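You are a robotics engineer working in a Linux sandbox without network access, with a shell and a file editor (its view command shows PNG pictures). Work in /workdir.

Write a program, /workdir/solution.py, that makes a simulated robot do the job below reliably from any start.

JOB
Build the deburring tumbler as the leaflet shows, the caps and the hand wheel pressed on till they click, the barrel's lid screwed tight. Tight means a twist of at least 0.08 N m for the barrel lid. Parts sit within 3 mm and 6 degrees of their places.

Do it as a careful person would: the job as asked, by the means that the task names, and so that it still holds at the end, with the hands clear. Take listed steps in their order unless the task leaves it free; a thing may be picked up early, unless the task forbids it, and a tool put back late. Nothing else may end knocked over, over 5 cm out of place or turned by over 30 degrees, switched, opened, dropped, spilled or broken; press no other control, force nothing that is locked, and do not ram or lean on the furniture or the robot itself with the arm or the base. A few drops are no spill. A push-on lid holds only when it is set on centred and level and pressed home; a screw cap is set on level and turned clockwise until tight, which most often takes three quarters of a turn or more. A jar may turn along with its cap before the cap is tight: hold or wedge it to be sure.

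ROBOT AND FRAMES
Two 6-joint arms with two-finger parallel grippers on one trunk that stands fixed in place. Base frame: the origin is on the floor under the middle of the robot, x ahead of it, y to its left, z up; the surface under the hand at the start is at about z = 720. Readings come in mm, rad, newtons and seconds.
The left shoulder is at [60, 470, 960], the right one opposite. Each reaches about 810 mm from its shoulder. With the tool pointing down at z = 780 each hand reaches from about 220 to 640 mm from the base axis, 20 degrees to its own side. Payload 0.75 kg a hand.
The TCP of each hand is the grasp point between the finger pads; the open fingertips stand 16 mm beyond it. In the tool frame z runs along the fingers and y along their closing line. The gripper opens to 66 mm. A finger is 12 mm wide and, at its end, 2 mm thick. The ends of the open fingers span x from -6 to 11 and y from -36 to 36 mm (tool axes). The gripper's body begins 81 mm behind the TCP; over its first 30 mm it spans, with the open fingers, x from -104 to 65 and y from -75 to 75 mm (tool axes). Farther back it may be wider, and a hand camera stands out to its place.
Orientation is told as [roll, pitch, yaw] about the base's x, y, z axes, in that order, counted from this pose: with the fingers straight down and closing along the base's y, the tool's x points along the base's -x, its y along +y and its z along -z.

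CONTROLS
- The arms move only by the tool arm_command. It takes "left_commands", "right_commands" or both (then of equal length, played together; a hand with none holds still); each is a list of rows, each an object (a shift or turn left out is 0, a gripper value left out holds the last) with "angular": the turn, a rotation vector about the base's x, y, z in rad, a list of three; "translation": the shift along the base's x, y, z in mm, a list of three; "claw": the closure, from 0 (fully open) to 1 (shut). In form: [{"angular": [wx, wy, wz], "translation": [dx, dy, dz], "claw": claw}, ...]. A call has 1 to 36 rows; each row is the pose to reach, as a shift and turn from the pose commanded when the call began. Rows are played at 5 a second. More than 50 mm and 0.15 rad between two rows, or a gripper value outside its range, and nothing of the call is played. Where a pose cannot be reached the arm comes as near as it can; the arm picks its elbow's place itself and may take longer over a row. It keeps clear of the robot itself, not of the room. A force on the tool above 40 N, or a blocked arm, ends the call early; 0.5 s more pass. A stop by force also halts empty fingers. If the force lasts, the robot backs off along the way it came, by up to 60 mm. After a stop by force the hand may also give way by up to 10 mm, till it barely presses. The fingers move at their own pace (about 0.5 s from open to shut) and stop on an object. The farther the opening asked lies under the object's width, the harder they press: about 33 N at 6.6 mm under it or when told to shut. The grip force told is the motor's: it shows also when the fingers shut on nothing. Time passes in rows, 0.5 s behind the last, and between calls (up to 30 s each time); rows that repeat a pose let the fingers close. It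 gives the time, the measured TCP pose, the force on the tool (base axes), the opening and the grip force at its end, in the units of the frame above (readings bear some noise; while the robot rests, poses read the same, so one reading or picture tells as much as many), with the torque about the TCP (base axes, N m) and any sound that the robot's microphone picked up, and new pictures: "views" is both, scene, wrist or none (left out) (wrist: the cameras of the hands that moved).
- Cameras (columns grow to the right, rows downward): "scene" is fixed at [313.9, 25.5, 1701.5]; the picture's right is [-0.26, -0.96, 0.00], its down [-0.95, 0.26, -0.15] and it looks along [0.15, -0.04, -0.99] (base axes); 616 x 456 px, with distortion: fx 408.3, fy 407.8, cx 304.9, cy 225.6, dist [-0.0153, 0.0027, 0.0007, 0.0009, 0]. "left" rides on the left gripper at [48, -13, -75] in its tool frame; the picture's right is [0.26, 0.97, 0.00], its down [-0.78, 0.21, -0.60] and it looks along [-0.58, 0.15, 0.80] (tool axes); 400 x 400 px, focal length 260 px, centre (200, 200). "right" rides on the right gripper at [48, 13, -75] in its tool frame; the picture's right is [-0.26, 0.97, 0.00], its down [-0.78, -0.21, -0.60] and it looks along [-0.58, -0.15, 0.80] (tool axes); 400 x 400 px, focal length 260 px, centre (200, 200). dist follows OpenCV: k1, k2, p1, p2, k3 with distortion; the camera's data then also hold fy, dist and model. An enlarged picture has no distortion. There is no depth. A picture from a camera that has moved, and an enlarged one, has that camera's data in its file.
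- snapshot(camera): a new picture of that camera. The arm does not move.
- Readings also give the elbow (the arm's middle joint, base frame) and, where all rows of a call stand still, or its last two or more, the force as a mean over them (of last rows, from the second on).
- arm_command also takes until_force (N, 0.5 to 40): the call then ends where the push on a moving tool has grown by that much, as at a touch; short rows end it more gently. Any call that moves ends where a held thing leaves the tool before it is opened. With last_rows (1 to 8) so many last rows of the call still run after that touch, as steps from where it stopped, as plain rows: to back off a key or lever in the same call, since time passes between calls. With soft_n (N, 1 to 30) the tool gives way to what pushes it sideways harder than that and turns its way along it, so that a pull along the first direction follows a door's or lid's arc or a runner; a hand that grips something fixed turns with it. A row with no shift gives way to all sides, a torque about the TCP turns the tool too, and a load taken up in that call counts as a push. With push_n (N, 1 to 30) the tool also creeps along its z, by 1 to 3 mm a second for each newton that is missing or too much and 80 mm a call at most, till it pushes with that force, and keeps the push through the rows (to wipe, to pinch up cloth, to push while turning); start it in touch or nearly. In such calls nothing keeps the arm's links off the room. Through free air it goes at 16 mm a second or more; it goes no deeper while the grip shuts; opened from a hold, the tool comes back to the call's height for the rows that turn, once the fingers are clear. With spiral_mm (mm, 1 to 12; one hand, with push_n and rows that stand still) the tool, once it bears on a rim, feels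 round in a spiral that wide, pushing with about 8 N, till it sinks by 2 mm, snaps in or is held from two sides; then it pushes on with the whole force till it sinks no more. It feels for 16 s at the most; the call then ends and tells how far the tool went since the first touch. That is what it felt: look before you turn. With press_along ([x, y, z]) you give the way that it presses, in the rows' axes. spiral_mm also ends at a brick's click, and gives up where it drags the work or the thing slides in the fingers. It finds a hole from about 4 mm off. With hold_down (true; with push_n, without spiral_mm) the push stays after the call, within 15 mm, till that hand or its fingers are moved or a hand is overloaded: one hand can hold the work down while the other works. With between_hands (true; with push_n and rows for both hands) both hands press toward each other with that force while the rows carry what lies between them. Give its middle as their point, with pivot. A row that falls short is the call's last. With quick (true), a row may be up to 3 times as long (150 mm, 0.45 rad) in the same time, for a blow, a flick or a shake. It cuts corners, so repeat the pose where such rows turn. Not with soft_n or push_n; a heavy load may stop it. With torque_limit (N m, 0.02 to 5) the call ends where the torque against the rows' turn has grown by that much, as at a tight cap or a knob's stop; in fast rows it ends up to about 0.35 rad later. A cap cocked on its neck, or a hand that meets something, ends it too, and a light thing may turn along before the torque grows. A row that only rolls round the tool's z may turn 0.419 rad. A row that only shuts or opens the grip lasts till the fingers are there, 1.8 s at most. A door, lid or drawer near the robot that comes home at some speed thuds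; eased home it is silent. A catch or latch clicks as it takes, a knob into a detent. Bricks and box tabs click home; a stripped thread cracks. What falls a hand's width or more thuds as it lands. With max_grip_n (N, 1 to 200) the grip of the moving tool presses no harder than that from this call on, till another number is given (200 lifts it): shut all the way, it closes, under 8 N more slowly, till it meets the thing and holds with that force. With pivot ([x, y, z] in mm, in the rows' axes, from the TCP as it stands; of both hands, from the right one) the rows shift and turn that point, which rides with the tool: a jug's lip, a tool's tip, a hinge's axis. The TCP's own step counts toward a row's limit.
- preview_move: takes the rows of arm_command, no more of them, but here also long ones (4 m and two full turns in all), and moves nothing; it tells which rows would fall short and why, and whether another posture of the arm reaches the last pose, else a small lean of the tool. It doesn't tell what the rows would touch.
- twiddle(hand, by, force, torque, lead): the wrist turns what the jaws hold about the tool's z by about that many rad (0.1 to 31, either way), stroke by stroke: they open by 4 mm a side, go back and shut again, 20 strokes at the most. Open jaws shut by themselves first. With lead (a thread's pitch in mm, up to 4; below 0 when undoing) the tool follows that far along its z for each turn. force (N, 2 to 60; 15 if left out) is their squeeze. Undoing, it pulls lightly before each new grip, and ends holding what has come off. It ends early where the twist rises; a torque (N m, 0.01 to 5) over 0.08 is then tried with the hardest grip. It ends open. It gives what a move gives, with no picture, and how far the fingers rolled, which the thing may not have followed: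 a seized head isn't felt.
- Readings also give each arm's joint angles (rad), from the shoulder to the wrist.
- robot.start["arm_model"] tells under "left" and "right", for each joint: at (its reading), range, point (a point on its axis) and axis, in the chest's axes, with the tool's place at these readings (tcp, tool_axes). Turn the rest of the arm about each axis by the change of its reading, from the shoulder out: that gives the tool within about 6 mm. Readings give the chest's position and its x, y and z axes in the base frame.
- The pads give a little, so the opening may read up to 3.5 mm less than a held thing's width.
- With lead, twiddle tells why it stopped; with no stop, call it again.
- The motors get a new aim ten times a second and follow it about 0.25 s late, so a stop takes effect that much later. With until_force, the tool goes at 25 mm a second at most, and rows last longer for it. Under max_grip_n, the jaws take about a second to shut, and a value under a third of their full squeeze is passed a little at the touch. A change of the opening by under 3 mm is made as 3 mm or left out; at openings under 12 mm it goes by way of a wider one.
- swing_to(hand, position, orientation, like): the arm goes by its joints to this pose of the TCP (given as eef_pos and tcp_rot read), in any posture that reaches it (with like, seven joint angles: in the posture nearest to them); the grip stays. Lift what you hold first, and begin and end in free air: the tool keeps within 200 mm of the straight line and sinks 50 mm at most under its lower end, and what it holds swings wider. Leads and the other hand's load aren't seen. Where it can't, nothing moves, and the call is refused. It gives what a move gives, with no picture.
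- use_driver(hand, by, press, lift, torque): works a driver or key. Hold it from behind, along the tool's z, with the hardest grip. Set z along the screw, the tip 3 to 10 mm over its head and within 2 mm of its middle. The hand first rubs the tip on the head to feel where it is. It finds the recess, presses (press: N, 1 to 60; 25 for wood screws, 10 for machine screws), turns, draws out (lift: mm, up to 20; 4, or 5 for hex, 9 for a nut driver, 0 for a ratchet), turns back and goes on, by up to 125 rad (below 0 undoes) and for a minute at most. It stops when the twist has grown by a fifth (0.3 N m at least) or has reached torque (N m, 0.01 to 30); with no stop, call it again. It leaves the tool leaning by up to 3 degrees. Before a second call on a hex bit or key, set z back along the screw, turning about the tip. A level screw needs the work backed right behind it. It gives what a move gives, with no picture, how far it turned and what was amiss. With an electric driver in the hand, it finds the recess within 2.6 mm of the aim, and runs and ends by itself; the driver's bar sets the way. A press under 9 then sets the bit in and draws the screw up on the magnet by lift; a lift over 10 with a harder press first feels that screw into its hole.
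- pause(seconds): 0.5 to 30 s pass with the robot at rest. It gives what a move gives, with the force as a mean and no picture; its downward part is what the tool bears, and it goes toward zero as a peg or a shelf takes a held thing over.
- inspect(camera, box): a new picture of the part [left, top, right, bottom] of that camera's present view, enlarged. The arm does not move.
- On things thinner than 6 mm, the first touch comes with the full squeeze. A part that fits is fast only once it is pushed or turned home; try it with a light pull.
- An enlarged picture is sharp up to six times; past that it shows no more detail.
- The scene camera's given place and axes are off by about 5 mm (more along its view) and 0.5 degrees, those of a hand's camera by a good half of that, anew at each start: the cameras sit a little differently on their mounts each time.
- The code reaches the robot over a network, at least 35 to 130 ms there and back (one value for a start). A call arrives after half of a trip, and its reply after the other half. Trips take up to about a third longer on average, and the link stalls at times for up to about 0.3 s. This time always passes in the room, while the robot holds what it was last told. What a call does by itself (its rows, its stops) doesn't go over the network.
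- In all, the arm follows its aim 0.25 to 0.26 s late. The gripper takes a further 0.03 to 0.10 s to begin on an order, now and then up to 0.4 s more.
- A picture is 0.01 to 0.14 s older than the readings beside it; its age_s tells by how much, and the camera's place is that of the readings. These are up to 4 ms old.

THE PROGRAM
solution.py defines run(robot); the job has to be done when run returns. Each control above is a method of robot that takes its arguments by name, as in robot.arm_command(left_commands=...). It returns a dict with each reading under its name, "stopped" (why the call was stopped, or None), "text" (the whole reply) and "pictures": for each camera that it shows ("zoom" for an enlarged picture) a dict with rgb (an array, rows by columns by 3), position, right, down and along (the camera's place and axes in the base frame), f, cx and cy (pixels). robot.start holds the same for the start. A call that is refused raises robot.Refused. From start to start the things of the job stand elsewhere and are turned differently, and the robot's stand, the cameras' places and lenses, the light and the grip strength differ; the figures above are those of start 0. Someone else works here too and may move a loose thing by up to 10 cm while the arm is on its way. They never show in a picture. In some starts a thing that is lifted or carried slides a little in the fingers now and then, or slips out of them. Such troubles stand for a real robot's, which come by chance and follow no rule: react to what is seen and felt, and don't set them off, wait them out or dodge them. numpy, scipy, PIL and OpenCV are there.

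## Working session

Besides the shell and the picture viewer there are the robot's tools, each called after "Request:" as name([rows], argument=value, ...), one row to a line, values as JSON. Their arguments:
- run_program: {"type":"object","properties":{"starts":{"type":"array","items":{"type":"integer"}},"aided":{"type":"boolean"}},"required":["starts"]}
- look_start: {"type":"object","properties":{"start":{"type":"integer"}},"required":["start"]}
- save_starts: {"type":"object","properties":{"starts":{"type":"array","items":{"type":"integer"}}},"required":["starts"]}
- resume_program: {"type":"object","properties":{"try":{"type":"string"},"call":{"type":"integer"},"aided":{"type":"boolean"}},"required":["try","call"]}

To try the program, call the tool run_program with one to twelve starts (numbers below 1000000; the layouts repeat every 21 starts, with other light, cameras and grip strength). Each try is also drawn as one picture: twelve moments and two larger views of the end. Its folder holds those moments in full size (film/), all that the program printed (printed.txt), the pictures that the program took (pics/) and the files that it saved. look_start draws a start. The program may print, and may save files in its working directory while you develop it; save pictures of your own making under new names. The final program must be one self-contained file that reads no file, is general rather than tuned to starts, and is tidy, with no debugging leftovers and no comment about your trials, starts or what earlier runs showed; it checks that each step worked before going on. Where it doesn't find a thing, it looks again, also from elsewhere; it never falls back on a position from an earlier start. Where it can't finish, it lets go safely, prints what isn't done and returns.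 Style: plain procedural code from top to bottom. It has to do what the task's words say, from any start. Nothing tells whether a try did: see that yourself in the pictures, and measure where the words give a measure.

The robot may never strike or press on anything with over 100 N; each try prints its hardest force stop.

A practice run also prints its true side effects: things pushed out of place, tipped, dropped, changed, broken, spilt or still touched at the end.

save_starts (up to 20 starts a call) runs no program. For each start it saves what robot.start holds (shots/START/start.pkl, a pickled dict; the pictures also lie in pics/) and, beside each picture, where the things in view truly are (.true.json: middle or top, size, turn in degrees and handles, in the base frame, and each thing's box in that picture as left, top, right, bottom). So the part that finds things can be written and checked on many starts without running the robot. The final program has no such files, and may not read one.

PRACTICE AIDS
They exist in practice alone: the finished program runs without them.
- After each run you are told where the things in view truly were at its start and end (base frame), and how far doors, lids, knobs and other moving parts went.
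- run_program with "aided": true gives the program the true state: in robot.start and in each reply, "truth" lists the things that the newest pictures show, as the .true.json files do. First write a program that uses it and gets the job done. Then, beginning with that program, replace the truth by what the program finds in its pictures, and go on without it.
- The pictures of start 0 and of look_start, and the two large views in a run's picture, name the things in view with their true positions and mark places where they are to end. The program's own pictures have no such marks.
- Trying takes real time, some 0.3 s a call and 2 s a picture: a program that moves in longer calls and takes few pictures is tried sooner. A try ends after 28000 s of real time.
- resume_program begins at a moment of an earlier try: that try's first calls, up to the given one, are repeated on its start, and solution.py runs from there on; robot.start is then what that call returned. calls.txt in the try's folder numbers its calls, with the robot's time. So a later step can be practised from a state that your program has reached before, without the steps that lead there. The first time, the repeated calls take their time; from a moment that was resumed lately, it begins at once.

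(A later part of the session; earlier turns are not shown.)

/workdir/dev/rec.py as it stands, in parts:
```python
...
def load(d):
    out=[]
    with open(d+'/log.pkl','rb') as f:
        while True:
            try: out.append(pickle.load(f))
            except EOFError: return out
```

```bash
cd /workdir && cat src/g_room.py src/h_handling.py dev/dev.py exp/e3.py tools/build.py dev/rec.py dev/load.py
```

```text
# ---------------------------------------------------------------- keeping clear of things

def cloud(shape):
    """Points all over a shape's surface."""
    if not hasattr(shape, "cloud"):
        points, gap = [], float(np.clip(shape.radius / 12, 3, 9))
        for body in shape.bodies:
            for a, b, c in body[ConvexHull(body).simplices]:
                count = int(max(norm(b - a), norm(c - a), norm(c - b)) / gap) + 1
                u, v = np.nonzero(np.add.outer(np.arange(count + 1), np.arange(count + 1)) <= count)
                points.append(a + np.outer(u, b - a) / count + np.outer(v, c - a) / count)
        points = np.vstack(points)
        shape.cloud = np.vstack([points[np.unique(np.round(points / gap), axis=0, return_index=True)[1]], *shape.bodies])
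    return shape.cloud


def carrier(name):
    while name is not None and name not in HANDS:
        name = S.things[name].parent
    return name


def obstacles(hand, ignore=()):
    """Shape, inverse pose and middle of everything that does not move with this hand."""
    return [(thing.shape, inverse(place(name)), middle(name)) for name, thing in S.things.items()
            if thing.shape and carrier(name) != hand and name not in ignore]


def gap_to(points, things, most=40.0):
    """How near the points come to the things, up to a limit."""
    low, high = points.min(0), points.max(0)
    for shape, back, centre in things:
        if norm(centre - np.clip(centre, low, high)) < shape.radius + most:
            near = points[((points - centre) ** 2).sum(1) < (shape.radius + max(most, 0)) ** 2]
            if len(near):
                local = apply(back, near)
                most = min([most] + [(local @ planes[:, :3].T + planes[:, 3]).max(1).min() for planes in shape.solids])
    return float(most)


def table_top():
    return place("table")[2, 3]


def hand_gaps(tool, width, things):
    """The room around the fingers and around the rest of the hand, in a pose of the tool."""
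    fingers, body = apply(tool, cloud(finger_shape(round(width)))), apply(tool, cloud(HAND))
    return gap_to(fingers, things), min(gap_to(body, things), body[:, 2].min() - table_top())


def load_of(hand):
    return [name for name, thing in S.things.items() if thing.shape and carrier(name) == hand and name != hand
            and name != hand + " fingers"]


def travel(hand, target, claw=None, pace=30.0):
    """Goes to a pose in free air, on the lowest arc that keeps clear of everything."""
    take_aim(hand)
    arm = S.arms[hand]
    goal = joints_for(hand, target, np.zeros(6))
    points = np.vstack([cloud(HAND), cloud(finger_shape(round(arm.width))), cloud(finger_shape(66))]
                       + [apply(inverse(place(hand)) @ place(name), cloud(S.things[name].shape)) for name in load_of(hand)])
    things = obstacles(hand)

    def room(joints):
        moved = apply(forward(arm, joints + arm.offsets), points)
        return min(gap_to(moved, things, 30), moved[:, 2].min() - table_top())

    shares = np.linspace(0, 1, 25)
    onward = np.clip((shares - 0.08) / 0.84, 0, 1)
    needed = np.minimum(22, np.minimum(room(arm.joints) + shares * 100, room(goal) + (1 - shares) * 100) - 3)
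    best = None
    for lift in (0, 0.05, 0.1, 0.16, 0.24, 0.34):
        path = arm.joints + np.outer(onward if lift else shares, goal - arm.joints)
        path[:, 1] -= lift * np.sqrt(np.clip(np.minimum(shares, 1 - shares) / 0.25, 0, 1))
        short = max(need - room(joints) for joints, need in zip(path[1:-1], needed[1:-1]))
        if best is None or short < best[0]:
            best = short, path
        if short <= 0:
            break
    if best[0] > 14:
        raise Trouble(f"the {hand} arm has no free way to {np.round(target[:3, 3])}")
    follow(hand, best[1][1:], pace, claw)


def park(hand):
    side = np.sign(S.arms[hand].shoulder[1])
    travel(hand, pose(S.arms[hand].shoulder + [270, -40 * side, 0], aimed(0, 0)))


def gaze(hand, point, rotation, distance):
    """The tool's pose, with these axes, whose camera looks straight at the point."""
    camera = pose(rotation=rotation) @ S.things[hand + " camera"].local
    return pose(point - camera[:3, 2] * distance - camera[:3, 3], rotation)


def easy_posture(hand, tool, reach=594.0):
    """Joints for a pose well within reach, or None."""
    joints = posture(S.arms[hand], tool, reach=reach)
    if joints is None or abs(joints[4]) < 0.25 or abs(joints[3]) > 1.25 or joints[2] > 2.45:
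        return None
    return joints

# ---------------------------------------------------------------- picking up and putting down

PAD = np.array([3.9, 0.0, 10.0])
LYING = pose(rotation=np.c_[Z, -Y, X])


def grip_at(point, azimuth, tilt, width, frame=np.eye(4)):
    """A way to hold a part: the tool's pose in the part's frame, with the pads at the point."""
    rotation = aimed(azimuth, tilt * DEG)
    return SimpleNamespace(tool=inverse(frame) @ pose(point - rotation @ PAD, rotation), width=width, tilt=tilt)


def backed(tool, distance):
    return shifted(tool, -tool[:3, 2] * distance)


def look(camera, names, zoom=False):
    """Takes a picture and fits the named things in it.  Gives each one's share of edges found."""
    view = snapshot(camera)
    if camera in HANDS:
        observe(view, camera + " fingers")
    return {name: observe(view, name) for name in names}


def take(hand, name, grip, opening):
    """Picks a part up, after a last look at it."""
    travel(hand, backed(place(name) @ grip.tool, 45), claw=0.0)
    loosen(name, spread([2, 2, 0], [0, 0, 3]))
    look(hand, [name])
    set_claw(hand, opening)
    trim(hand, backed(place(name) @ grip.tool, 45), 2.0)
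    move(hand, place(name) @ grip.tool, 10)
    trim(hand, place(name) @ grip.tool)
    look(hand, [name])
    set_claw(hand, 0)
    hold(hand, name, grip)


def hold(hand, name, grip):
    """The part now rides in the hand, centred and squared by the fingers."""
    adopt(name, hand)
    thing, ideal = S.things[name], inverse(grip.tool)
    spot = apply(grip.tool, PAD)
    rotation = turn(Y * turn_vector(thing.local[:3, :3] @ ideal[:3, :3].T)[1]) @ ideal[:3, :3]
    thing.local = pose(apply(thing.local, spot) * [1, 0, 1] - rotation @ spot, rotation)
    about_pads = lever(thing.local, PAD)
    rows = np.zeros((6, len(S.covariance)))
    rows[:, thing.slot] = np.linalg.inv(about_pads) @ np.diag([1, 0, 1, 0, 1, 0]) @ about_pads
    rewrite(name, rows)
    shake(name, spread([0.4, 0.2, 0.4], [0.4, 0.7, 0.4]))


def shake(name, sigma):
    """A held part may have moved by this much about the pads, in the tool's axes."""
    thing = S.things[name]
    root = np.linalg.inv(lever(thing.local, PAD)) * sigma
    S.covariance[thing.slot, thing.slot] += root @ root.T


def tool_for(name, goal):
    """The pose of the hand that brings its part to the goal."""
    return goal @ inverse(S.things[name].local)


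def calibrate(hand):
    """Learns the arm's and its camera's errors from several views of the base."""
    centre = apply(place("base"), [0, 0, 20])
    for azimuth, spin, distance in ((0, 0, 270), (0.5, 0, 215), (-0.5, 0, 215), (0, 0.3, 200)):
        for tilt in np.arange(0, 0.8, 0.1):
            tool = gaze(hand, centre, aimed(bearing(hand, centre) + azimuth, tilt, spin), distance)
            if easy_posture(hand, tool, 580) is not None and min(hand_gaps(tool, 66, obstacles(hand))) > 25:
                travel(hand, tool)
                look(hand, ["base"])
                break
"""development harness: loads the sources, records calls"""
import glob,sys,pickle,json,time,os
sys.path[:0]=['/workdir/dev','/workdir/tools']
from PIL import Image
import rec
np.set_printoptions(linewidth=200,suppress=True,precision=2)
BT=pose([491,-110,720],turn([0,0,-135*DEG]))
LOG=open('dev.txt','w') if '/runs/' in os.getcwd() else sys.stdout
def say(*a): print(f'[{getattr(S.robot,"n",0)}]',*a,file=LOG,flush=True)
def fmt(d): return str(np.r_[d[:3],d[3:]/DEG].round(2))
def overlay(view,items,blockers=(),k=2,gam=.8,col=(255,0,255),crop=None):
    im=cv2.resize((255*(np.clip(view.image,0,255)/255)**gam).astype(np.uint8),None,fx=k,fy=k,interpolation=cv2.INTER_CUBIC)
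    A=[]
    for it in items:
        if isinstance(it,str): sh,pl,bl=S.things[it].shape,place(it),in_the_way(view,it)
        else: (sh,pl),bl=it,list(blockers)
        P=visible_edges(view,sh,pl,bl)[0]
        for u in project(view,P):
            cv2.circle(im,tuple(np.round(((u+.5)*k-.5)*16).astype(int)),8,col,-1,cv2.LINE_AA,4);A.append(u*k)
    if crop and A:
        A=np.array(A);lo=np.maximum(A.min(0)-crop,0).astype(int);hi=(A.max(0)+crop).astype(int);im=im[lo[1]:hi[1],lo[0]:hi[0]]
    return im
def shot(view,names,tag='',k=2):
    view.place=place(view.camera+' camera')
    Image.fromarray(overlay(view,names,k=k)).save(f'o{S.robot.n:04d}{tag}.jpg',quality=88)
def from_truth(truth):
    """puts the parts where the truth says"""
    kinds={'chip pan':'pan','bearing block':'block','drive roller':'drive','idle roller':'idle','tumbler barrel':'barrel','bearing cap':'cap','hand wheel':'wheel','barrel lid':'lid','tumbler base':'base'}
    n={}
    for t in truth:
        k=kinds.get(t['name'])
        if not k: continue
        n[k]=n.get(k,0)+1;name=f'{k} {n[k]}' if k in('block','cap') else k
        c=np.array(t['centre']);R=turn(Z*t['yaw']*DEG)
        if k in('drive','idle'):
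            a=turn(Z*(t['yaw']+90)*DEG)@X
            if a@BT[:3,0]<0:a=-a
            T=pose(c-a*(11 if k=='drive' else 0)-TABLE*Z,np.c_[Z,np.cross(a,Z),a]);sg=spread([.3,.6,.6],[.6,.1,.1])
        else: T=pose([c[0],c[1],0],R);sg=spread([.5,.5,.03],[.03,.03,.5])
        settle(name,'table',T,sg,SHAPES[k])
    for t in truth:
        if t['name']=='leaflet' and t['size'][0]>400:
            R=turn(Z*t['yaw']*DEG);settle('leaflet','table',pose(np.r_[t['centre'][:2],0]-R@Y*96.5,R),spread(1,.1),LEAFLET)
    if 'leaflet' not in S.things: settle('leaflet','table',pose(apply(BT,[10,200,0])-TABLE*Z,BT[:3,:3]),spread(1,.1),LEAFLET)
    a,b=S.things['drive'].local,S.things['idle'].local;c=(a[:3,3]+b[:3,3])/2
    settle('rest','table',pose([c[0],c[1],0],turn(Z*heading(a[:3,2]))),spread(1,.1),REST)
def checkpoint(tag):
    d={k:v for k,v in S.__dict__.items() if k!='robot'}
    for v in S.lenses.values(): v.maps={}
    pickle.dump((S.robot.n,d),open(f'cp_{tag}.pkl','wb'));say('checkpoint',tag)
def restore(robot,path):
    n,d=pickle.load(open(path,'rb'));S.__dict__.update(d);S.robot=robot;robot.n=n
    for name,t in S.things.items():
        k=name.split()[0]
        if k in SHAPES and t.shape: t.shape=SHAPES[k]
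_observe=observe
def observe(view,name,*a,**k):
    c=view.camera+' camera';A=place(name);rel=inverse(place(c))@A;sd=np.sqrt(np.diag(doubt(name,c)))
    sh=_observe(view,name,*a,**k)
    if 'fingers' not in name or (sh or 0)<.7: say('  obs',view.camera,int(view.focal),name,sh and round(sh,2),fmt(difference(place(name),place(c)@rel)),'sd',fmt(sd))
    view.seen=getattr(view,'seen',[])+[name]
    if '/runs/' in os.getcwd():
        if not hasattr(view,'n'): view.n=S.robot.n
        view.place=place(c);Image.fromarray(overlay(view,view.seen,k=2 if view.camera!='scene' else 2)).save(f'o{view.n:04d}.jpg',quality=85)
    return sh
def st(hand,T=None):
    r=S.readings
    return f"{hand} "+(fmt(difference(place(hand),T)) if T is not None else '')+f" F{r[hand+'_contact_force']} w{r[hand+'_grip_width']} g{r[hand+'_grip_force']} t{r['clock']}"
def extra(r): return [l for l in r['text'].split('\n') if not l.startswith(('left_','right_','clock','chest','truth','right joints','left joints')) and l.strip()]
def inbase(name): return fmt(difference(inverse(place('base'))@place(name),np.eye(4)))
def begin(robot):
    set_up(robot);from_truth(robot.start['truth'])
    if 'base' not in S.things: settle('base','table',shifted(BT,-TABLE*Z),spread([.5,.5,.03],[.03,.03,.5]),BASE)
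    for h in HANDS: park(h)
    v=close_up('scene',apply(place('base'),corners([-280,-170,0],[260,170,0])))
    for n in ['base']+[n for n in S.things if n.split()[0] in SHAPES and n!='base']: observe(v,n)
    calibrate('left');park('left');calibrate('right')
    for h in HANDS: say('offsets',S.arms[h].offsets/DEG,S.things[h+' camera'].local[:3,3])
def run(robot):
    robot=rec.Rec(robot);begin(robot);checkpoint('cal')
    h='right';g=grip_at([0,0,17],np.pi,10,57)
    take(h,'pan',g,66);say(st(h),S.things['pan'].local[:3,3])
    move(h,shifted(place(h),Z*40));say(st(h));look(h,['pan'])
    goal=place('base')@pose([0,0,20])
    travel(h,tool_for('pan',shifted(goal,Z*25)));say(st(h),inbase('pan'))
    move(h,tool_for('pan',shifted(goal,Z*5)));trim(h,tool_for('pan',shifted(goal,Z*5)));look(h,['base','pan']);say(st(h),inbase('pan'))
    trim(h,tool_for('pan',place('base')@pose([0,0,24])),.6);say(st(h),inbase('pan'));checkpoint('pan')
    T=tool_for('pan',place('base')@pose([0,0,20]))
    for z in range(0,-30,-3):
        command({h:lead(h,[joints_for(h,shifted(T,Z*z))])});say(z,st(h),inbase('pan'))
    look(h,['base']);say(inbase('pan'))
    T=place(h);command({h:[S.arms[h].joints+slack(S.arms[h].joints)[0]]});set_claw(h,66);adopt('pan','base');move(h,backed(place(h),50));loosen('pan',spread(1,1));look(h,['base','pan']);say(inbase('pan'))
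    checkpoint('pan done')
    n=min([k for k in S.things if k.startswith('block')],key=lambda k:norm(place(k)[:3,3]-S.arms[h].shoulder))
    g=grip_at([0,0,34],np.pi,20,24)
    take(h,n,g,36);say(st(h),S.things[n].local[:3,3])
    move(h,shifted(place(h),Z*40));say(st(h));look(h,[n])
    goal=lambda z:tool_for(n,place('base')@pose([72,-21,20+z]))
    travel(h,goal(25));move(h,goal(5));trim(h,goal(5));look(h,['base',n]);say(st(h),inbase(n))
    trim(h,goal(3),.6);say(st(h),inbase(n));checkpoint('block')
    r=command({h:[S.arms[h].aim]*2},push_n=8,spiral_mm=3,press_along=[0,0,-1],views='both');say(st(h),inbase(n),extra(r))
    look(h,['base']);say(inbase(n))
import sys,glob
s=''.join(open(f).read() for f in sorted(glob.glob('/workdir/src/*.py')))
if len(sys.argv)>1: s+='\n'+open('/workdir/dev/dev.py').read()+'\n'+''.join(open(f).read()+'\n' for f in sys.argv[1:])
compile(s,'solution.py','exec')
open('/workdir/solution.py','w').write(s)
"""development only: records every call and reply"""
import pickle,time,numpy as np
class Rec:
    def __init__(s,robot):
        s._r=robot; s.start=robot.start; s.Refused=robot.Refused; s.n=0; s.f=open('log.pkl','wb'); s._log('start',{},robot.start)
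    def _log(s,name,kw,r):
        q={k:v for k,v in r.items() if k!='pictures'}
        q['pictures']={c:{k:v for k,v in p.items() if k!='rgb'} for c,p in r.get('pictures',{}).items()}
        pickle.dump((s.n,name,kw,q),s.f); s.f.flush()
    def __getattr__(s,name):
        fn=getattr(s._r,name)
        def call(**kw):
            s.n+=1
            r=fn(**kw); s._log(name,kw,r); return r
        return call
def load(d):
    out=[]
    with open(d+'/log.pkl','rb') as f:
        while True:
            try: out.append(pickle.load(f))
            except EOFError: return out
import glob
for _f in sorted(glob.glob('/workdir/src/*.py'))+['/workdir/dev/dev.py']: exec(compile(open(_f).read(),_f,'exec'))
from pics import loadpic
from mont import mont
S.balance={k:np.ones(3,np.float32) for k in('left','right','scene')}
S.robot=None
def runpics(d):
    L=rec.load(d);fs=sorted(glob.glob(d+'/pics/*.png'));groups={}
    for f in fs: groups.setdefault(f.split('/')[-1].split('_')[0],[]).append(f[:-4])
    groups=[groups[k] for k in sorted(groups,key=int)]
    i=0;state={}
    for n,name,kw,r in L:
        state=dict(state,**{k:v for k,v in r.items() if k!='pictures'})
        if r['pictures']:
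            for c in r['pictures']:
                f=[f for f in groups[i] if f.endswith(c)][0]
                yield n,(kw['camera'] if c=='zoom' else c),c=='zoom',f,state
            i+=1
```

```bash
cd /workdir && cat src/a_math.py src/b_shapes.py; cat tools/mont.py tools/rect2.py dev/pics.py; ls v runs start0 shots/1 shots/1/pics
```

```text
"""Builds the deburring tumbler in the order of its leaflet.

Lengths are in mm and angles in rad.  A pose is a 4 x 4 matrix in the robot's base frame.
"""
from functools import lru_cache
from types import SimpleNamespace

import cv2
import numpy as np
from scipy.optimize import least_squares
from scipy.spatial import ConvexHull
from scipy.spatial.transform import Rotation

S = SimpleNamespace()
HANDS = ("left", "right")
X, Y, Z = np.eye(3)
DEG = np.pi / 180


class Trouble(Exception):
    """A step did not work out."""


# ---------------------------------------------------------------- poses

def turn(vector):
    return cv2.Rodrigues(np.array(vector, float))[0]


def turn_vector(matrix):
    return Rotation.from_matrix(matrix).as_rotvec()


def pose(position=(0, 0, 0), rotation=np.eye(3)):
    result = np.eye(4)
    result[:3, :3] = rotation
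    result[:3, 3] = position
    return result


def inverse(a):
    return pose(-a[:3, :3].T @ a[:3, 3], a[:3, :3].T)


def apply(a, points):
    return np.asarray(points, float) @ a[:3, :3].T + a[:3, 3]


def unit(vector):
    return vector / (np.linalg.norm(vector, axis=-1, keepdims=True) + 1e-12)


def norm(vector):
    return float(np.linalg.norm(vector))


def wrap(angle, period=2 * np.pi):
    return (angle + period / 2) % period - period / 2


def angle_between(a, b):
    return float(np.arccos(np.clip(unit(a) @ unit(b), -1, 1)))


def turn_onto(a, b):
    """The smallest rotation that takes direction a to direction b."""
    return turn(unit(np.cross(a, b)) * angle_between(a, b))


def heading(vector):
    return float(np.arctan2(vector[1], vector[0]))


def nudged(a, step):
    """Pose a, shifted and turned about its own origin; the step is in base axes."""
    return pose(a[:3, 3] + step[:3], turn(step[3:]) @ a[:3, :3])


def difference(a, b):
    """The step that takes pose b to pose a."""
    return np.r_[a[:3, 3] - b[:3, 3], turn_vector(a[:3, :3] @ b[:3, :3].T)]


def shifted(a, shift):
    return pose(a[:3, 3] + shift, a[:3, :3])

# ---------------------------------------------------------------- shapes
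# A shape has points on its edges (position, tangent, the normals of both faces, weight), round
# walls about its z axis, and convex solids that hide what lies behind them.

STEP = 1.5


def line(a, b, first, second, weight=1.0, trim=0.8):
    a, b = np.array(a, float), np.array(b, float)
    length = norm(b - a)
    along = np.linspace(trim, length - trim, max(2, int((length - 2 * trim) / STEP) + 1))
    rest = np.r_[unit(b - a), first, second, weight]
    return np.c_[a + along[:, None] * unit(b - a), np.tile(rest, (len(along), 1))]


def rectangle(centre, half_x, half_y, face, outward=1, weight=1.0, trim=0.8):
    corners = np.array(centre) + np.array([[-1, -1, 0], [1, -1, 0], [1, 1, 0], [-1, 1, 0]]) * [half_x, half_y, 0]
    return np.vstack([line(corners[i], corners[(i + 1) % 4], face, outward * side, weight, trim)
                      for i, side in enumerate((-Y, X, Y, -X))])


def uprights(half_x, half_y, low, high, weight=1.0):
    return np.vstack([line([a * half_x, b * half_y, low], [a * half_x, b * half_y, high], a * X, b * Y, weight)
                      for a in (-1, 1) for b in (-1, 1)])


def circle(radius, height, first, second, weight=1.0):
    """The faces' normals are given as (outward, upward)."""
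    angles = np.linspace(0, 2 * np.pi, int(2 * np.pi * radius / STEP), endpoint=False)
    out = np.c_[np.cos(angles), np.sin(angles), 0 * angles]
    return np.c_[out * radius + height * Z, np.cross(Z, out), unit(out * first[0] + Z * first[1]),
                 unit(out * second[0] + Z * second[1]), weight + 0 * angles]


def corners(low, high):
    return np.array([[x, y, z] for x in (low[0], high[0]) for y in (low[1], high[1]) for z in (low[2], high[2])], float)


def drum(radius, low, high):
    angles = np.arange(16) * np.pi / 8
    return np.array([[radius * np.cos(a), radius * np.sin(a), z] for a in angles for z in (low, high)])


def make_shape(edges, bodies, tubes=(), tint=None, crease=0.7):
    solids = [np.unique(np.round(ConvexHull(body).equations, 6), axis=0) for body in bodies]
    points = np.vstack(bodies)
    middle = (points.min(0) + points.max(0)) / 2
    return SimpleNamespace(edges=np.vstack(edges) if edges else np.zeros((0, 13)), solids=solids, bodies=bodies,
                           tubes=tubes, tint=tint, crease=crease, middle=middle,
                           radius=np.linalg.norm(points - middle, axis=1).max())


def disc(radius, low, high, weight=1.0):
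    """Both rims of a round body."""
    return np.vstack([circle(radius, low, (1, 0), (0, -1), weight), circle(radius, high, (1, 0), (0, 1), weight)])


def block_shape(slot=4.6, floor=33.5):
    edges = [uprights(7.95, 11.95, 0, 46), rectangle([0, 0, 0], 7.95, 11.95, -Z)]
    for side in (-1, 1):
        edges.append(rectangle([0, side * (11.95 + slot) / 2, 45.95], 7.95, (11.95 - slot) / 2, Z))
        edges += [line([end * 7.95, side * slot, floor + slot], [end * 7.95, side * slot, 46], end * X, -side * Y, 0.6)
                  for end in (-1, 1)]
    return make_shape(edges, [corners([-8, -12, 0], [8, 12, floor]), corners([-8, -12, 0], [8, -slot, 46]),
                              corners([-8, slot, 0], [8, 12, 46])], tint="pale", crease=0.5)


def cap_shape(length=10.85, width=14.85, leg=12.25, lip=5.0):
    edges = [rectangle([0, 0, 11.9], length, width, Z), uprights(length, width, 0, 11.9, 0.7)]
    for side in (-1, 1):
        edges += [line([-length, side * width, 0], [length, side * width, 0], side * Y, -Z),
                  line([side * length, -leg, lip], [side * length, leg, lip], side * X, -Z, 0.6)]
        edges += [line([end * length, side * leg, 0], [end * length, side * leg, lip], end * X, -side * Y, 0.6)
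                  for end in (-1, 1)]
    return make_shape(edges, [corners([-11, -15, lip], [11, 15, 12]), corners([-11, -15, 0], [11, -leg, 12]),
                              corners([-11, leg, 0], [11, 15, 12])], tint="orange")


def roller_shape(end, tint):
    """The axis is z, from the short end to the end given."""
    parts = [(9, -46, 46), (12.5, -49, -46), (12.5, 46, 49), (5, -63.3, 63.3), (4, -81, end)]
    edges = [disc(12.5, -49, -46), disc(12.5, 46, 49), disc(5, -63.3, 63.3, 0.6), disc(4, -81, end)]
    tubes = [(9, -46, 46, 1.0), (5, -63.3, -49, 0.6), (5, 49, 63.3, 0.6), (4, -81, -63.3, 0.6), (4, 63.3, end, 0.6)]
    return make_shape(edges, [drum(*part) for part in parts], tubes, tint)


def barrel_shape(wall=82.0, shoulder=85.0, flat=25.0, neck=13.0, top=96.6):
    edges = [circle(28, 0.5, (1, 0), (0, -1)), circle(28, wall, (1, 0), (0.7, 0.7)),
             circle(flat, shoulder, (0.7, 0.7), (0, 1), 0.6), circle(neck, top, (1, 0), (0, 1))]
    return make_shape(edges, [np.vstack([drum(28, 0, wall), drum(flat, 0, shoulder)]), drum(neck, shoulder, top)],
                      [(28, 1, wall, 1.0), (neck, shoulder, top, 1.0)], "yellow", 0.5)


def wheel_shape(rim=19.4, hub=8.0, under=6.0):
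    return make_shape([disc(rim, under, 17.9), circle(hub, 0, (1, 0), (0, -1))], [drum(20, under, 18), drum(hub, 0, under)],
                      [(rim, under, 18, 1.0), (hub, 0, under, 1.0)], "black", 0.3)


def lid_shape(rim=16.45, top=13.9):
    return make_shape([disc(rim, 0, top)], [drum(16.5, 0, 14)], [(rim, 0, top, 1.0)], "black", 0.4)


def pan_shape(length=51.5, width=28.5, top=19.2):
    edges = [rectangle([0, 0, top], length, width, Z, trim=4), rectangle([0, 0, 0.5], length, width, -Z, weight=0.3, trim=4)]
    return make_shape(edges, [corners([-length, -width, 0], [length, width, 20])], crease=0.15)


@lru_cache(maxsize=None)
def finger_shape(width):
    """Both fingers in the tool's frame."""
    edges, bodies = [], []
    for side in (-1, 1):
        spots = np.array([[-1.3, 0, 16], [9.17, 0.31, 16], [-24.3, 6.22, -50], [17.81, 21.99, -30], [9.17, 0, 16],
                          [-1.3, 0.5, 16], [-12, 22, -30], [32, 6, -46], [20, 26, -50], [-14, 26, -50]])
        spots[:, 1] = side * (spots[:, 1] + width / 2 + 0.14)
        bodies.append(spots)
        edges += [line(spots[0], spots[4], -side * Y, Z), line(spots[0], spots[2], -side * Y, -X),
                  line(spots[1], spots[3], X, side * Y)]
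    return make_shape(edges, bodies)


HAND = make_shape([], [corners([-22, -60, -73], [24, 60, -50]), corners([-24, -76, -97], [26, 76, -73]),
                       corners([-106, -26, -137], [-24, 26, -95]), corners([47, -22, -93], [66, 22, -71]),
                       corners([-32, -30, -220], [28, 30, -97])])
SOCKETS = [(-72.0, 21.0), (-72.0, -21.0), (72.0, 21.0), (72.0, -21.0)]
BASE = make_shape(
    [rectangle([0, 0, 20], 87.9, 55.9, Z), rectangle([0, 0, 0], 88, 56, -Z, weight=0.3), uprights(87.9, 55.9, 0, 20),
     rectangle([0, 0, 20], 52.7, 29.7, Z, -1, trim=4)]
    + [rectangle([x, y, 20], 8.55, 12.55, Z, -1, trim=1.5) for x, y in SOCKETS],
    [corners([-88, -56, 0], [88, 56, 20])], tint="blue")
REST = make_shape([], [corners([x - 5, -45, 0], [x + 5, 45, 22]) for x in (-57, 57)] + [corners([-62, -45, 0], [62, 45, 3])])
LEAFLET = make_shape([], [np.array([[x, y, z] for x in (-210, 210) for y, z in ((0, 0), (150, 265), (193, 0))], float)])
SHAPES = {"base": BASE, "pan": pan_shape(), "block": block_shape(), "drive": roller_shape(103, None),
          "idle": roller_shape(81, None), "cap": cap_shape(), "wheel": wheel_shape(), "barrel": barrel_shape(),
          "lid": lid_shape()}
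import sys
from PIL import Image, ImageDraw
def mont(files,out,cols=3,scale=1.0,labels=None):
    ims=[Image.open(f).convert('RGB') if isinstance(f,str) else Image.fromarray(f) for f in files]
    ims=[i.resize((int(i.width*scale),int(i.height*scale)),Image.LANCZOS) for i in ims]
    w=max(i.width for i in ims);h=max(i.height for i in ims)
    rows=(len(ims)+cols-1)//cols
    M=Image.new('RGB',(w*cols,h*rows))
    d=ImageDraw.Draw(M)
    for k,i in enumerate(ims):
        M.paste(i,((k%cols)*w,(k//cols)*h))
        lab=labels[k] if labels else (files[k].split('/')[-1] if isinstance(files[k],str) else str(k))
        d.text(((k%cols)*w+2,(k//cols)*h+2),lab,fill=(255,255,0))
    M.save(out)
if __name__=='__main__':
    mont(sys.argv[4:],sys.argv[1],int(sys.argv[2]),float(sys.argv[3]))
exec(open('/workdir/dev/load.py').read())
def rectify(v,T,xr,yr,k=8,gam=.7):
    g=np.stack(np.meshgrid(np.arange(*xr,1/k),np.arange(yr[1],yr[0],-1/k)),-1);P=np.dstack([g,np.zeros(g.shape[:2])])
    im=(255*(np.clip(lookup(v.image,project(v,apply(T,P))),0,255)/255)**gam).astype(np.uint8)
    for x in range(-200,201,5):
        u=int((x-xr[0])*k);cv2.line(im,(u,0),(u,12 if x%10==0 else 6),(0,255,255))
        if x%10==0:cv2.putText(im,str(x),(u-10,24),0,.4,(0,255,255))
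        u=int((yr[1]-x)*k);cv2.line(im,(0,u),(12 if x%10==0 else 6,u),(0,255,255))
        if x%10==0:cv2.putText(im,str(x),(14,u+4),0,.4,(0,255,255))
    return im
if __name__=='__main__':
    v=make_view(loadpic('runs/004_start1/pics/008_zoom'),'scene')
    im=rectify(v,pose([645,-157,740],BT[:3,:3]),(-105,110),(-85,40))
    Image.fromarray(im).save('v/a.png')
import json,numpy as np
from PIL import Image
def loadpic(path):
    p=json.load(open(path+'.json'))
    for k in('position','right','down','along'):p[k]=np.array(p[k],float)
    p['rgb']=np.array(Image.open(path+'.png').convert('RGB'))
    return p
runs:
002_start0
003_start0
004_start1
004_start19
005_start1
006_start0
006_start10
006_start4
007_start4
008_start1
009_start1
010_start2
010_start7
011_start1

shots/1:
pics
start.pkl

shots/1/pics:
000_left.json
000_left.png
000_left.true.json
000_right.json
000_right.png
000_right.true.json
000_scene.json
000_scene.png
000_scene.true.json

start0:
pics

v:
a.png
b.png
lay.png
```

View /workdir/start0/pics/000_scene.png

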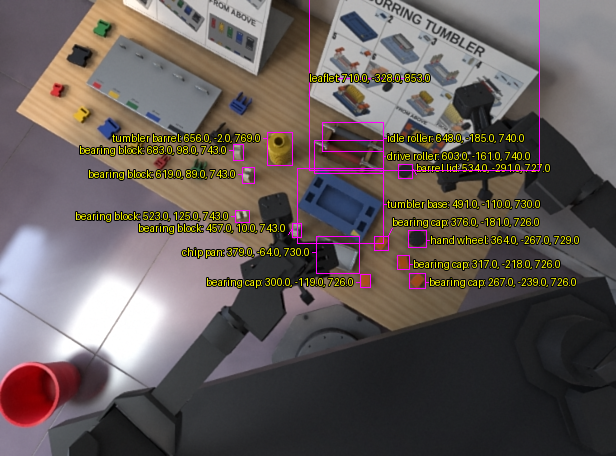

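```bash
cd /workdir && python3 - <<'E'
import pickle,json
t=pickle.load(open('truth0.pkl','rb'))
for x in t[1]: print(x)
s=pickle.load(open('shots/1/start.pkl','rb'))
print(s['arm_model']['right']['range'])
E
cat runs/011_start1/dev.txt | tail -60; ls runs/011_start1
```

```text
{'name': 'chip pan', 'centre': [417.0, -24.0, 730.0], 'size': [103.0, 57.0, 20.0], 'yaw': -139.0, 'tilt': 0, 'foot_top_z': [720.0, 740.0]}
{'name': 'bearing block', 'centre': [493.0, 60.0, 743.0], 'size': [16.0, 24.0, 46.0], 'yaw': -160.0, 'tilt': 0, 'foot_top_z': [720.0, 766.0]}
{'name': 'bearing block', 'centre': [559.0, 113.0, 743.0], 'size': [16.0, 24.0, 46.0], 'yaw': -155.0, 'tilt': 0, 'foot_top_z': [720.0, 766.0]}
{'name': 'bearing block', 'centre': [637.0, 132.0, 743.0], 'size': [16.0, 24.0, 46.0], 'yaw': -101.0, 'tilt': 0, 'foot_top_z': [720.0, 766.0]}
{'name': 'bearing block', 'centre': [538.0, 42.0, 743.0], 'size': [16.0, 24.0, 46.0], 'yaw': -110.0, 'tilt': 0, 'foot_top_z': [720.0, 766.0]}
{'name': 'drive roller', 'centre': [602.0, -129.0, 740.0], 'size': [25.0, 25.0, 184.0], 'yaw': 135.0, 'tilt': 90, 'foot_top_z': [726.0, 754.0]}
{'name': 'idle roller', 'centre': [645.0, -157.0, 740.0], 'size': [25.0, 25.0, 162.0], 'yaw': 135.0, 'tilt': 90, 'foot_top_z': [726.0, 754.0]}
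{'name': 'tumbler barrel', 'centre': [628.0, 3.0, 769.0], 'size': [56.0, 56.0, 98.0], 'yaw': 65.0, 'tilt': 0, 'foot_top_z': [720.0, 817.0]}
{'name': 'bearing cap', 'centre': [288.0, -267.0, 726.0], 'size': [22.0, 30.0, 12.0], 'yaw': -162.0, 'tilt': 0, 'foot_top_z': [720.0, 732.0]}
{'name': 'bearing cap', 'centre': [324.0, -89.0, 726.0], 'size': [22.0, 30.0, 12.0], 'yaw': -145.0, 'tilt': 0, 'foot_top_z': [720.0, 732.0]}
{'name': 'bearing cap', 'centre': [239.0, -137.0, 726.0], 'size': [22.0, 30.0, 12.0], 'yaw': -129.0, 'tilt': 0, 'foot_top_z': [720.0, 732.0]}
{'name': 'bearing cap', 'centre': [331.0, -206.0, 726.0], 'size': [22.0, 30.0, 12.0], 'yaw': -167.0, 'tilt': 0, 'foot_top_z': [720.0, 732.0]}
{'name': 'hand wheel', 'centre': [390.0, -230.0, 729.0], 'size': [40.0, 40.0, 18.0], 'yaw': 65.0, 'tilt': 0, 'foot_top_z': [720.0, 738.0]}
{'name': 'barrel lid', 'centre': [475.0, -296.0, 727.0], 'size': [33.0, 33.0, 14.0], 'yaw': 62.0, 'tilt': 0, 'foot_top_z': [720.0, 734.0]}
{'name': 'leaflet', 'centre': [669.0, -332.0, 853.0], 'size': [420.0, 193.0, 265.0], 'yaw': -137.0, 'tilt': 0, 'foot_top_z': [720.0, 985.0]}
{'name': 'tumbler base', 'centre': [491.0, -110.0, 730.0], 'size': [176.0, 112.0, 20.0], 'yaw': -135.0, 'tilt': 0, 'foot_top_z': [720.0, 740.0]}
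[[-3.05433, 3.05433], [-1.81514, 1.22173], [0.0, 0.0], [0.03491, 3.10669], [-3.05433, 3.05433], [-1.8326, 2.19911], [-3.05433, 3.05433]]
[5]   obs scene 730 base 0.84 [ 5.3  -7.72  6.29 -0.31 -0.33  0.17] sd [10.08 10.09 10.06  0.5   0.5   0.71]
[5]   obs scene 730 pan 0.35 [-0.  0.  0.  0. -0.  0.] sd [1.1  0.83 1.77 0.22 0.23 0.6 ]
[5]   obs scene 730 block 1 0.8 [-0.67 -0.08 -0.31 -0.07 -0.04  0.23] sd [1.39 0.73 1.64 0.22 0.23 0.6 ]
[5]   obs scene 730 block 2 0.8 [-0.47  0.33  0.06 -0.02  0.    0.09] sd [1.06 0.72 1.47 0.21 0.22 0.55]
[5]   obs scene 730 block 3 0.77 [ 0.36 -0.27  0.06 -0.   -0.02 -0.05] sd [0.92 0.76 1.34 0.2  0.22 0.53]
[5]   obs scene 730 block 4 0.81 [-0.21  0.05 -0.03 -0.01 -0.01 -0.02] sd [0.84 0.64 1.29 0.19 0.21 0.52]
[5]   obs scene 730 drive 0.5 [-0.31 -0.56  0.12  0.01  0.02 -0.39] sd [0.95 0.73 1.37 0.21 0.23 0.61]
[5]   obs scene 730 idle 0.43 [-0.37 -0.47  0.07  0.01  0.02 -0.02] sd [0.93 0.72 1.31 0.2  0.22 0.61]
[5]   obs scene 730 barrel 0.67 [ 0.18 -0.29 -0.15  0.03  0.02 -0.01] sd [0.78 0.61 1.05 0.17 0.2  0.51]
[5]   obs scene 730 cap 1 0.95 [ 0.32 -0.44  0.14  0.01  0.02  0.1 ] sd [0.9  0.77 1.7  0.15 0.18 0.51]
[5]   obs scene 730 cap 2 0.84 [-0.03 -0.12 -0.02  0.01 -0.01  0.01] sd [0.67 0.61 1.24 0.15 0.17 0.51]
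[5]   obs scene 730 cap 3 0.98 [-0.46 -0.57  0.32  0.02  0.    0.02] sd [0.66 0.63 1.45 0.15 0.17 0.5 ]
[5]   obs scene 730 cap 4 0.92 [-0.47  0.15  0.01  0.   -0.01  0.04] sd [0.65 0.56 1.26 0.15 0.17 0.5 ]
[5]   obs scene 730 wheel 0.77 [ 0.08 -0.05  0.08 -0.01  0.01  0.  ] sd [0.64 0.54 1.16 0.15 0.17 0.5 ]
[5]   obs scene 730 lid 0.88 [-0.38 -0.36  0.11  0.01  0.01 -0.01] sd [0.65 0.53 1.12 0.15 0.17 0.5 ]
[7]   obs left 259 base 0.89 [ 1.18  8.44 -2.73  0.63  0.78  2.2 ] sd [20.6  21.13 24.13  3.33  3.03  3.09]
[9]   obs left 259 base 0.93 [ 0.68 -0.21  0.22 -0.07 -0.04 -0.09] sd [1.27 1.54 1.39 0.36 0.39 0.4 ]
[11]   obs left 259 base 0.92 [0.33 0.25 0.21 0.18 0.13 0.04] sd [1.36 1.15 1.35 0.36 0.33 0.35]
[13]   obs left 259 base 0.93 [-0.61 -0.49 -0.12 -0.02  0.1  -0.03] sd [0.85 0.81 0.82 0.25 0.25 0.26]
[16]   obs right 259 base 0.96 [ 5.91  2.28  1.23 -1.82 -2.65  2.53] sd [20.9  21.06 18.61  3.06  3.11  3.28]
[18]   obs right 259 base 0.94 [ 0.85 -0.8   0.09 -0.04 -0.36  0.03] sd [1.16 1.14 1.14 0.36 0.4  0.31]
[20]   obs right 259 base 0.89 [ 0.12 -0.2  -0.26 -0.14  0.01  0.05] sd [1.13 1.21 1.04 0.35 0.37 0.31]
[22]   obs right 259 base 0.91 [ 0.31 -0.28  0.19  0.   -0.07  0.06] sd [0.68 0.71 0.66 0.23 0.24 0.22]
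[22] offsets [ 0.13 -0.15  0.39  0.09 -1.18 -2.09] [ 44.01 -14.69 -71.17]
[22] offsets [-1.57 -0.05 -0.31  3.45  1.25 -0.21] [ 48.59  12.94 -73.7 ]
[22] checkpoint cal
[24]   obs right 259 pan 0.63 [ 3.25  0.35 -0.85  0.06 -0.06 -0.14] sd [2.19 2.2  0.71 0.24 0.25 3.05]
[33]   obs right 259 pan 0.52 [ 0.03 -0.08 -0.22 -0.    0.02  0.11] sd [0.64 0.62 0.7  0.26 0.27 0.36]
[34] right  F[5.8, 7.0, -0.6] w55.9 g33.3 t47.2 [ 6.69  0.   26.12]
[35] right  F[5.3, 7.8, -5.8] w55.9 g33.6 t48.7
[36]   obs right 259 pan 0.57 [ 0.03  0.26 -1.07  0.47 -0.31 -0.45] sd [0.56 0.5  0.55 0.58 0.62 0.44]
[37] right  F[1.2, 1.3, 2.8] w55.9 g33.0 t51.2 [ 0.32  1.09 43.38  0.01  0.03 -0.2 ]
[41]   obs right 259 base 0.98 [ 0.79 -0.88  0.66 -0.16 -0.21 -0.1 ] sd [0.85 0.87 0.74 0.28 0.29 0.29]
[41]   obs right 259 pan 0.61 [-0.04  0.04 -0.25  0.03  0.05  0.12] sd [0.46 0.43 0.38 0.47 0.51 0.27]
[41] right  F[3.9, 4.2, -1.7] w55.9 g33.8 t54.0 [ 0.44 -1.2  22.69 -0.23 -0.16  0.17]
[46] right  F[-4.1, -3.5, -2.4] w55.9 g32.9 t58.2 [ 0.13 -0.32 24.68 -0.1  -0.16 -0.01]
[46] checkpoint pan
[47] 0 right  F[1.1, 0.4, 3.9] w55.9 g33.0 t59.0 [ 0.02  1.16 19.1   0.22  0.13 -0.01]
[48] -3 right  F[-4.7, -3.6, 3.0] w55.9 g33.2 t59.7 [-1.31  0.62 18.06  0.05 -0.09  0.05]
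[49] -6 right  F[2.2, 0.6, 2.7] w55.9 g32.6 t60.5 [-1.24 -0.04 13.27 -0.15  0.24 -0.2 ]
[50] -9 right  F[2.7, 2.0, 3.6] w55.9 g32.9 t61.2 [-1.31  0.03 10.96 -0.14  0.35 -0.22]
[51] -12 right  F[-5.1, -3.5, 4.5] w55.9 g33.0 t62.0 [-1.12 -0.09 10.    0.1   0.34 -0.39]
[52] -15 right  F[-8.8, -8.3, 9.9] w55.9 g33.1 t62.8 [-2.37  0.23  8.96 -0.02  0.37  0.21]
[53] -18 right  F[-0.4, 0.9, 15.9] w55.9 g33.0 t63.5 [-2.53  0.35  8.75 -0.02  0.55  0.25]
[54] -21 right  F[-4.0, -4.5, 19.1] w55.9 g32.4 t64.3 [-2.66  0.45  8.74 -0.02  0.67  0.24]
[55] -24 right  F[-16.9, -14.8, 23.0] w55.9 g32.6 t65.0 [-2.8   0.46  8.64 -0.02  0.66  0.13]
[56] -27 right  F[-15.8, -14.4, 26.5] w55.9 g32.4 t65.8 [-2.83  0.51  8.64 -0.02  0.6   0.02]
[57]   obs right 259 base 0.99 [ 0.5  -0.79 -0.44 -0.05 -0.06  0.01] sd [0.55 0.55 0.52 0.22 0.22 0.22]
[57] [-3.04 -0.39  9.07 -0.09  0.59  0.01]
[61]   obs right 259 base 0.98 [-0.71  0.07  0.25  0.02  0.06  0.05] sd [0.57 0.55 0.47 0.21 0.2  0.2 ]
[61]   obs right 259 pan 0.93 [-0.16 -0.17 -1.57 -0.4   0.91  0.79] sd [1.13 1.11 1.08 1.1  1.11 1.03]
[61] [-3.57 -0.32  8.37 -0.42 -0.24  0.64]
[61] checkpoint pan done
calls.txt
cp_cal.pkl
cp_pan done.pkl
cp_pan.pkl
dev.txt
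film
film.png
log.pkl
o0005.jpg
o0007.jpg
o0009.jpg
o0011.jpg
o0013.jpg
o0016.jpg
o0018.jpg
o0020.jpg
o0022.jpg
o0024.jpg
o0033.jpg
o0036.jpg
o0041.jpg
o0057.jpg
o0061.jpg
pics
printed.txt
solution.py
```

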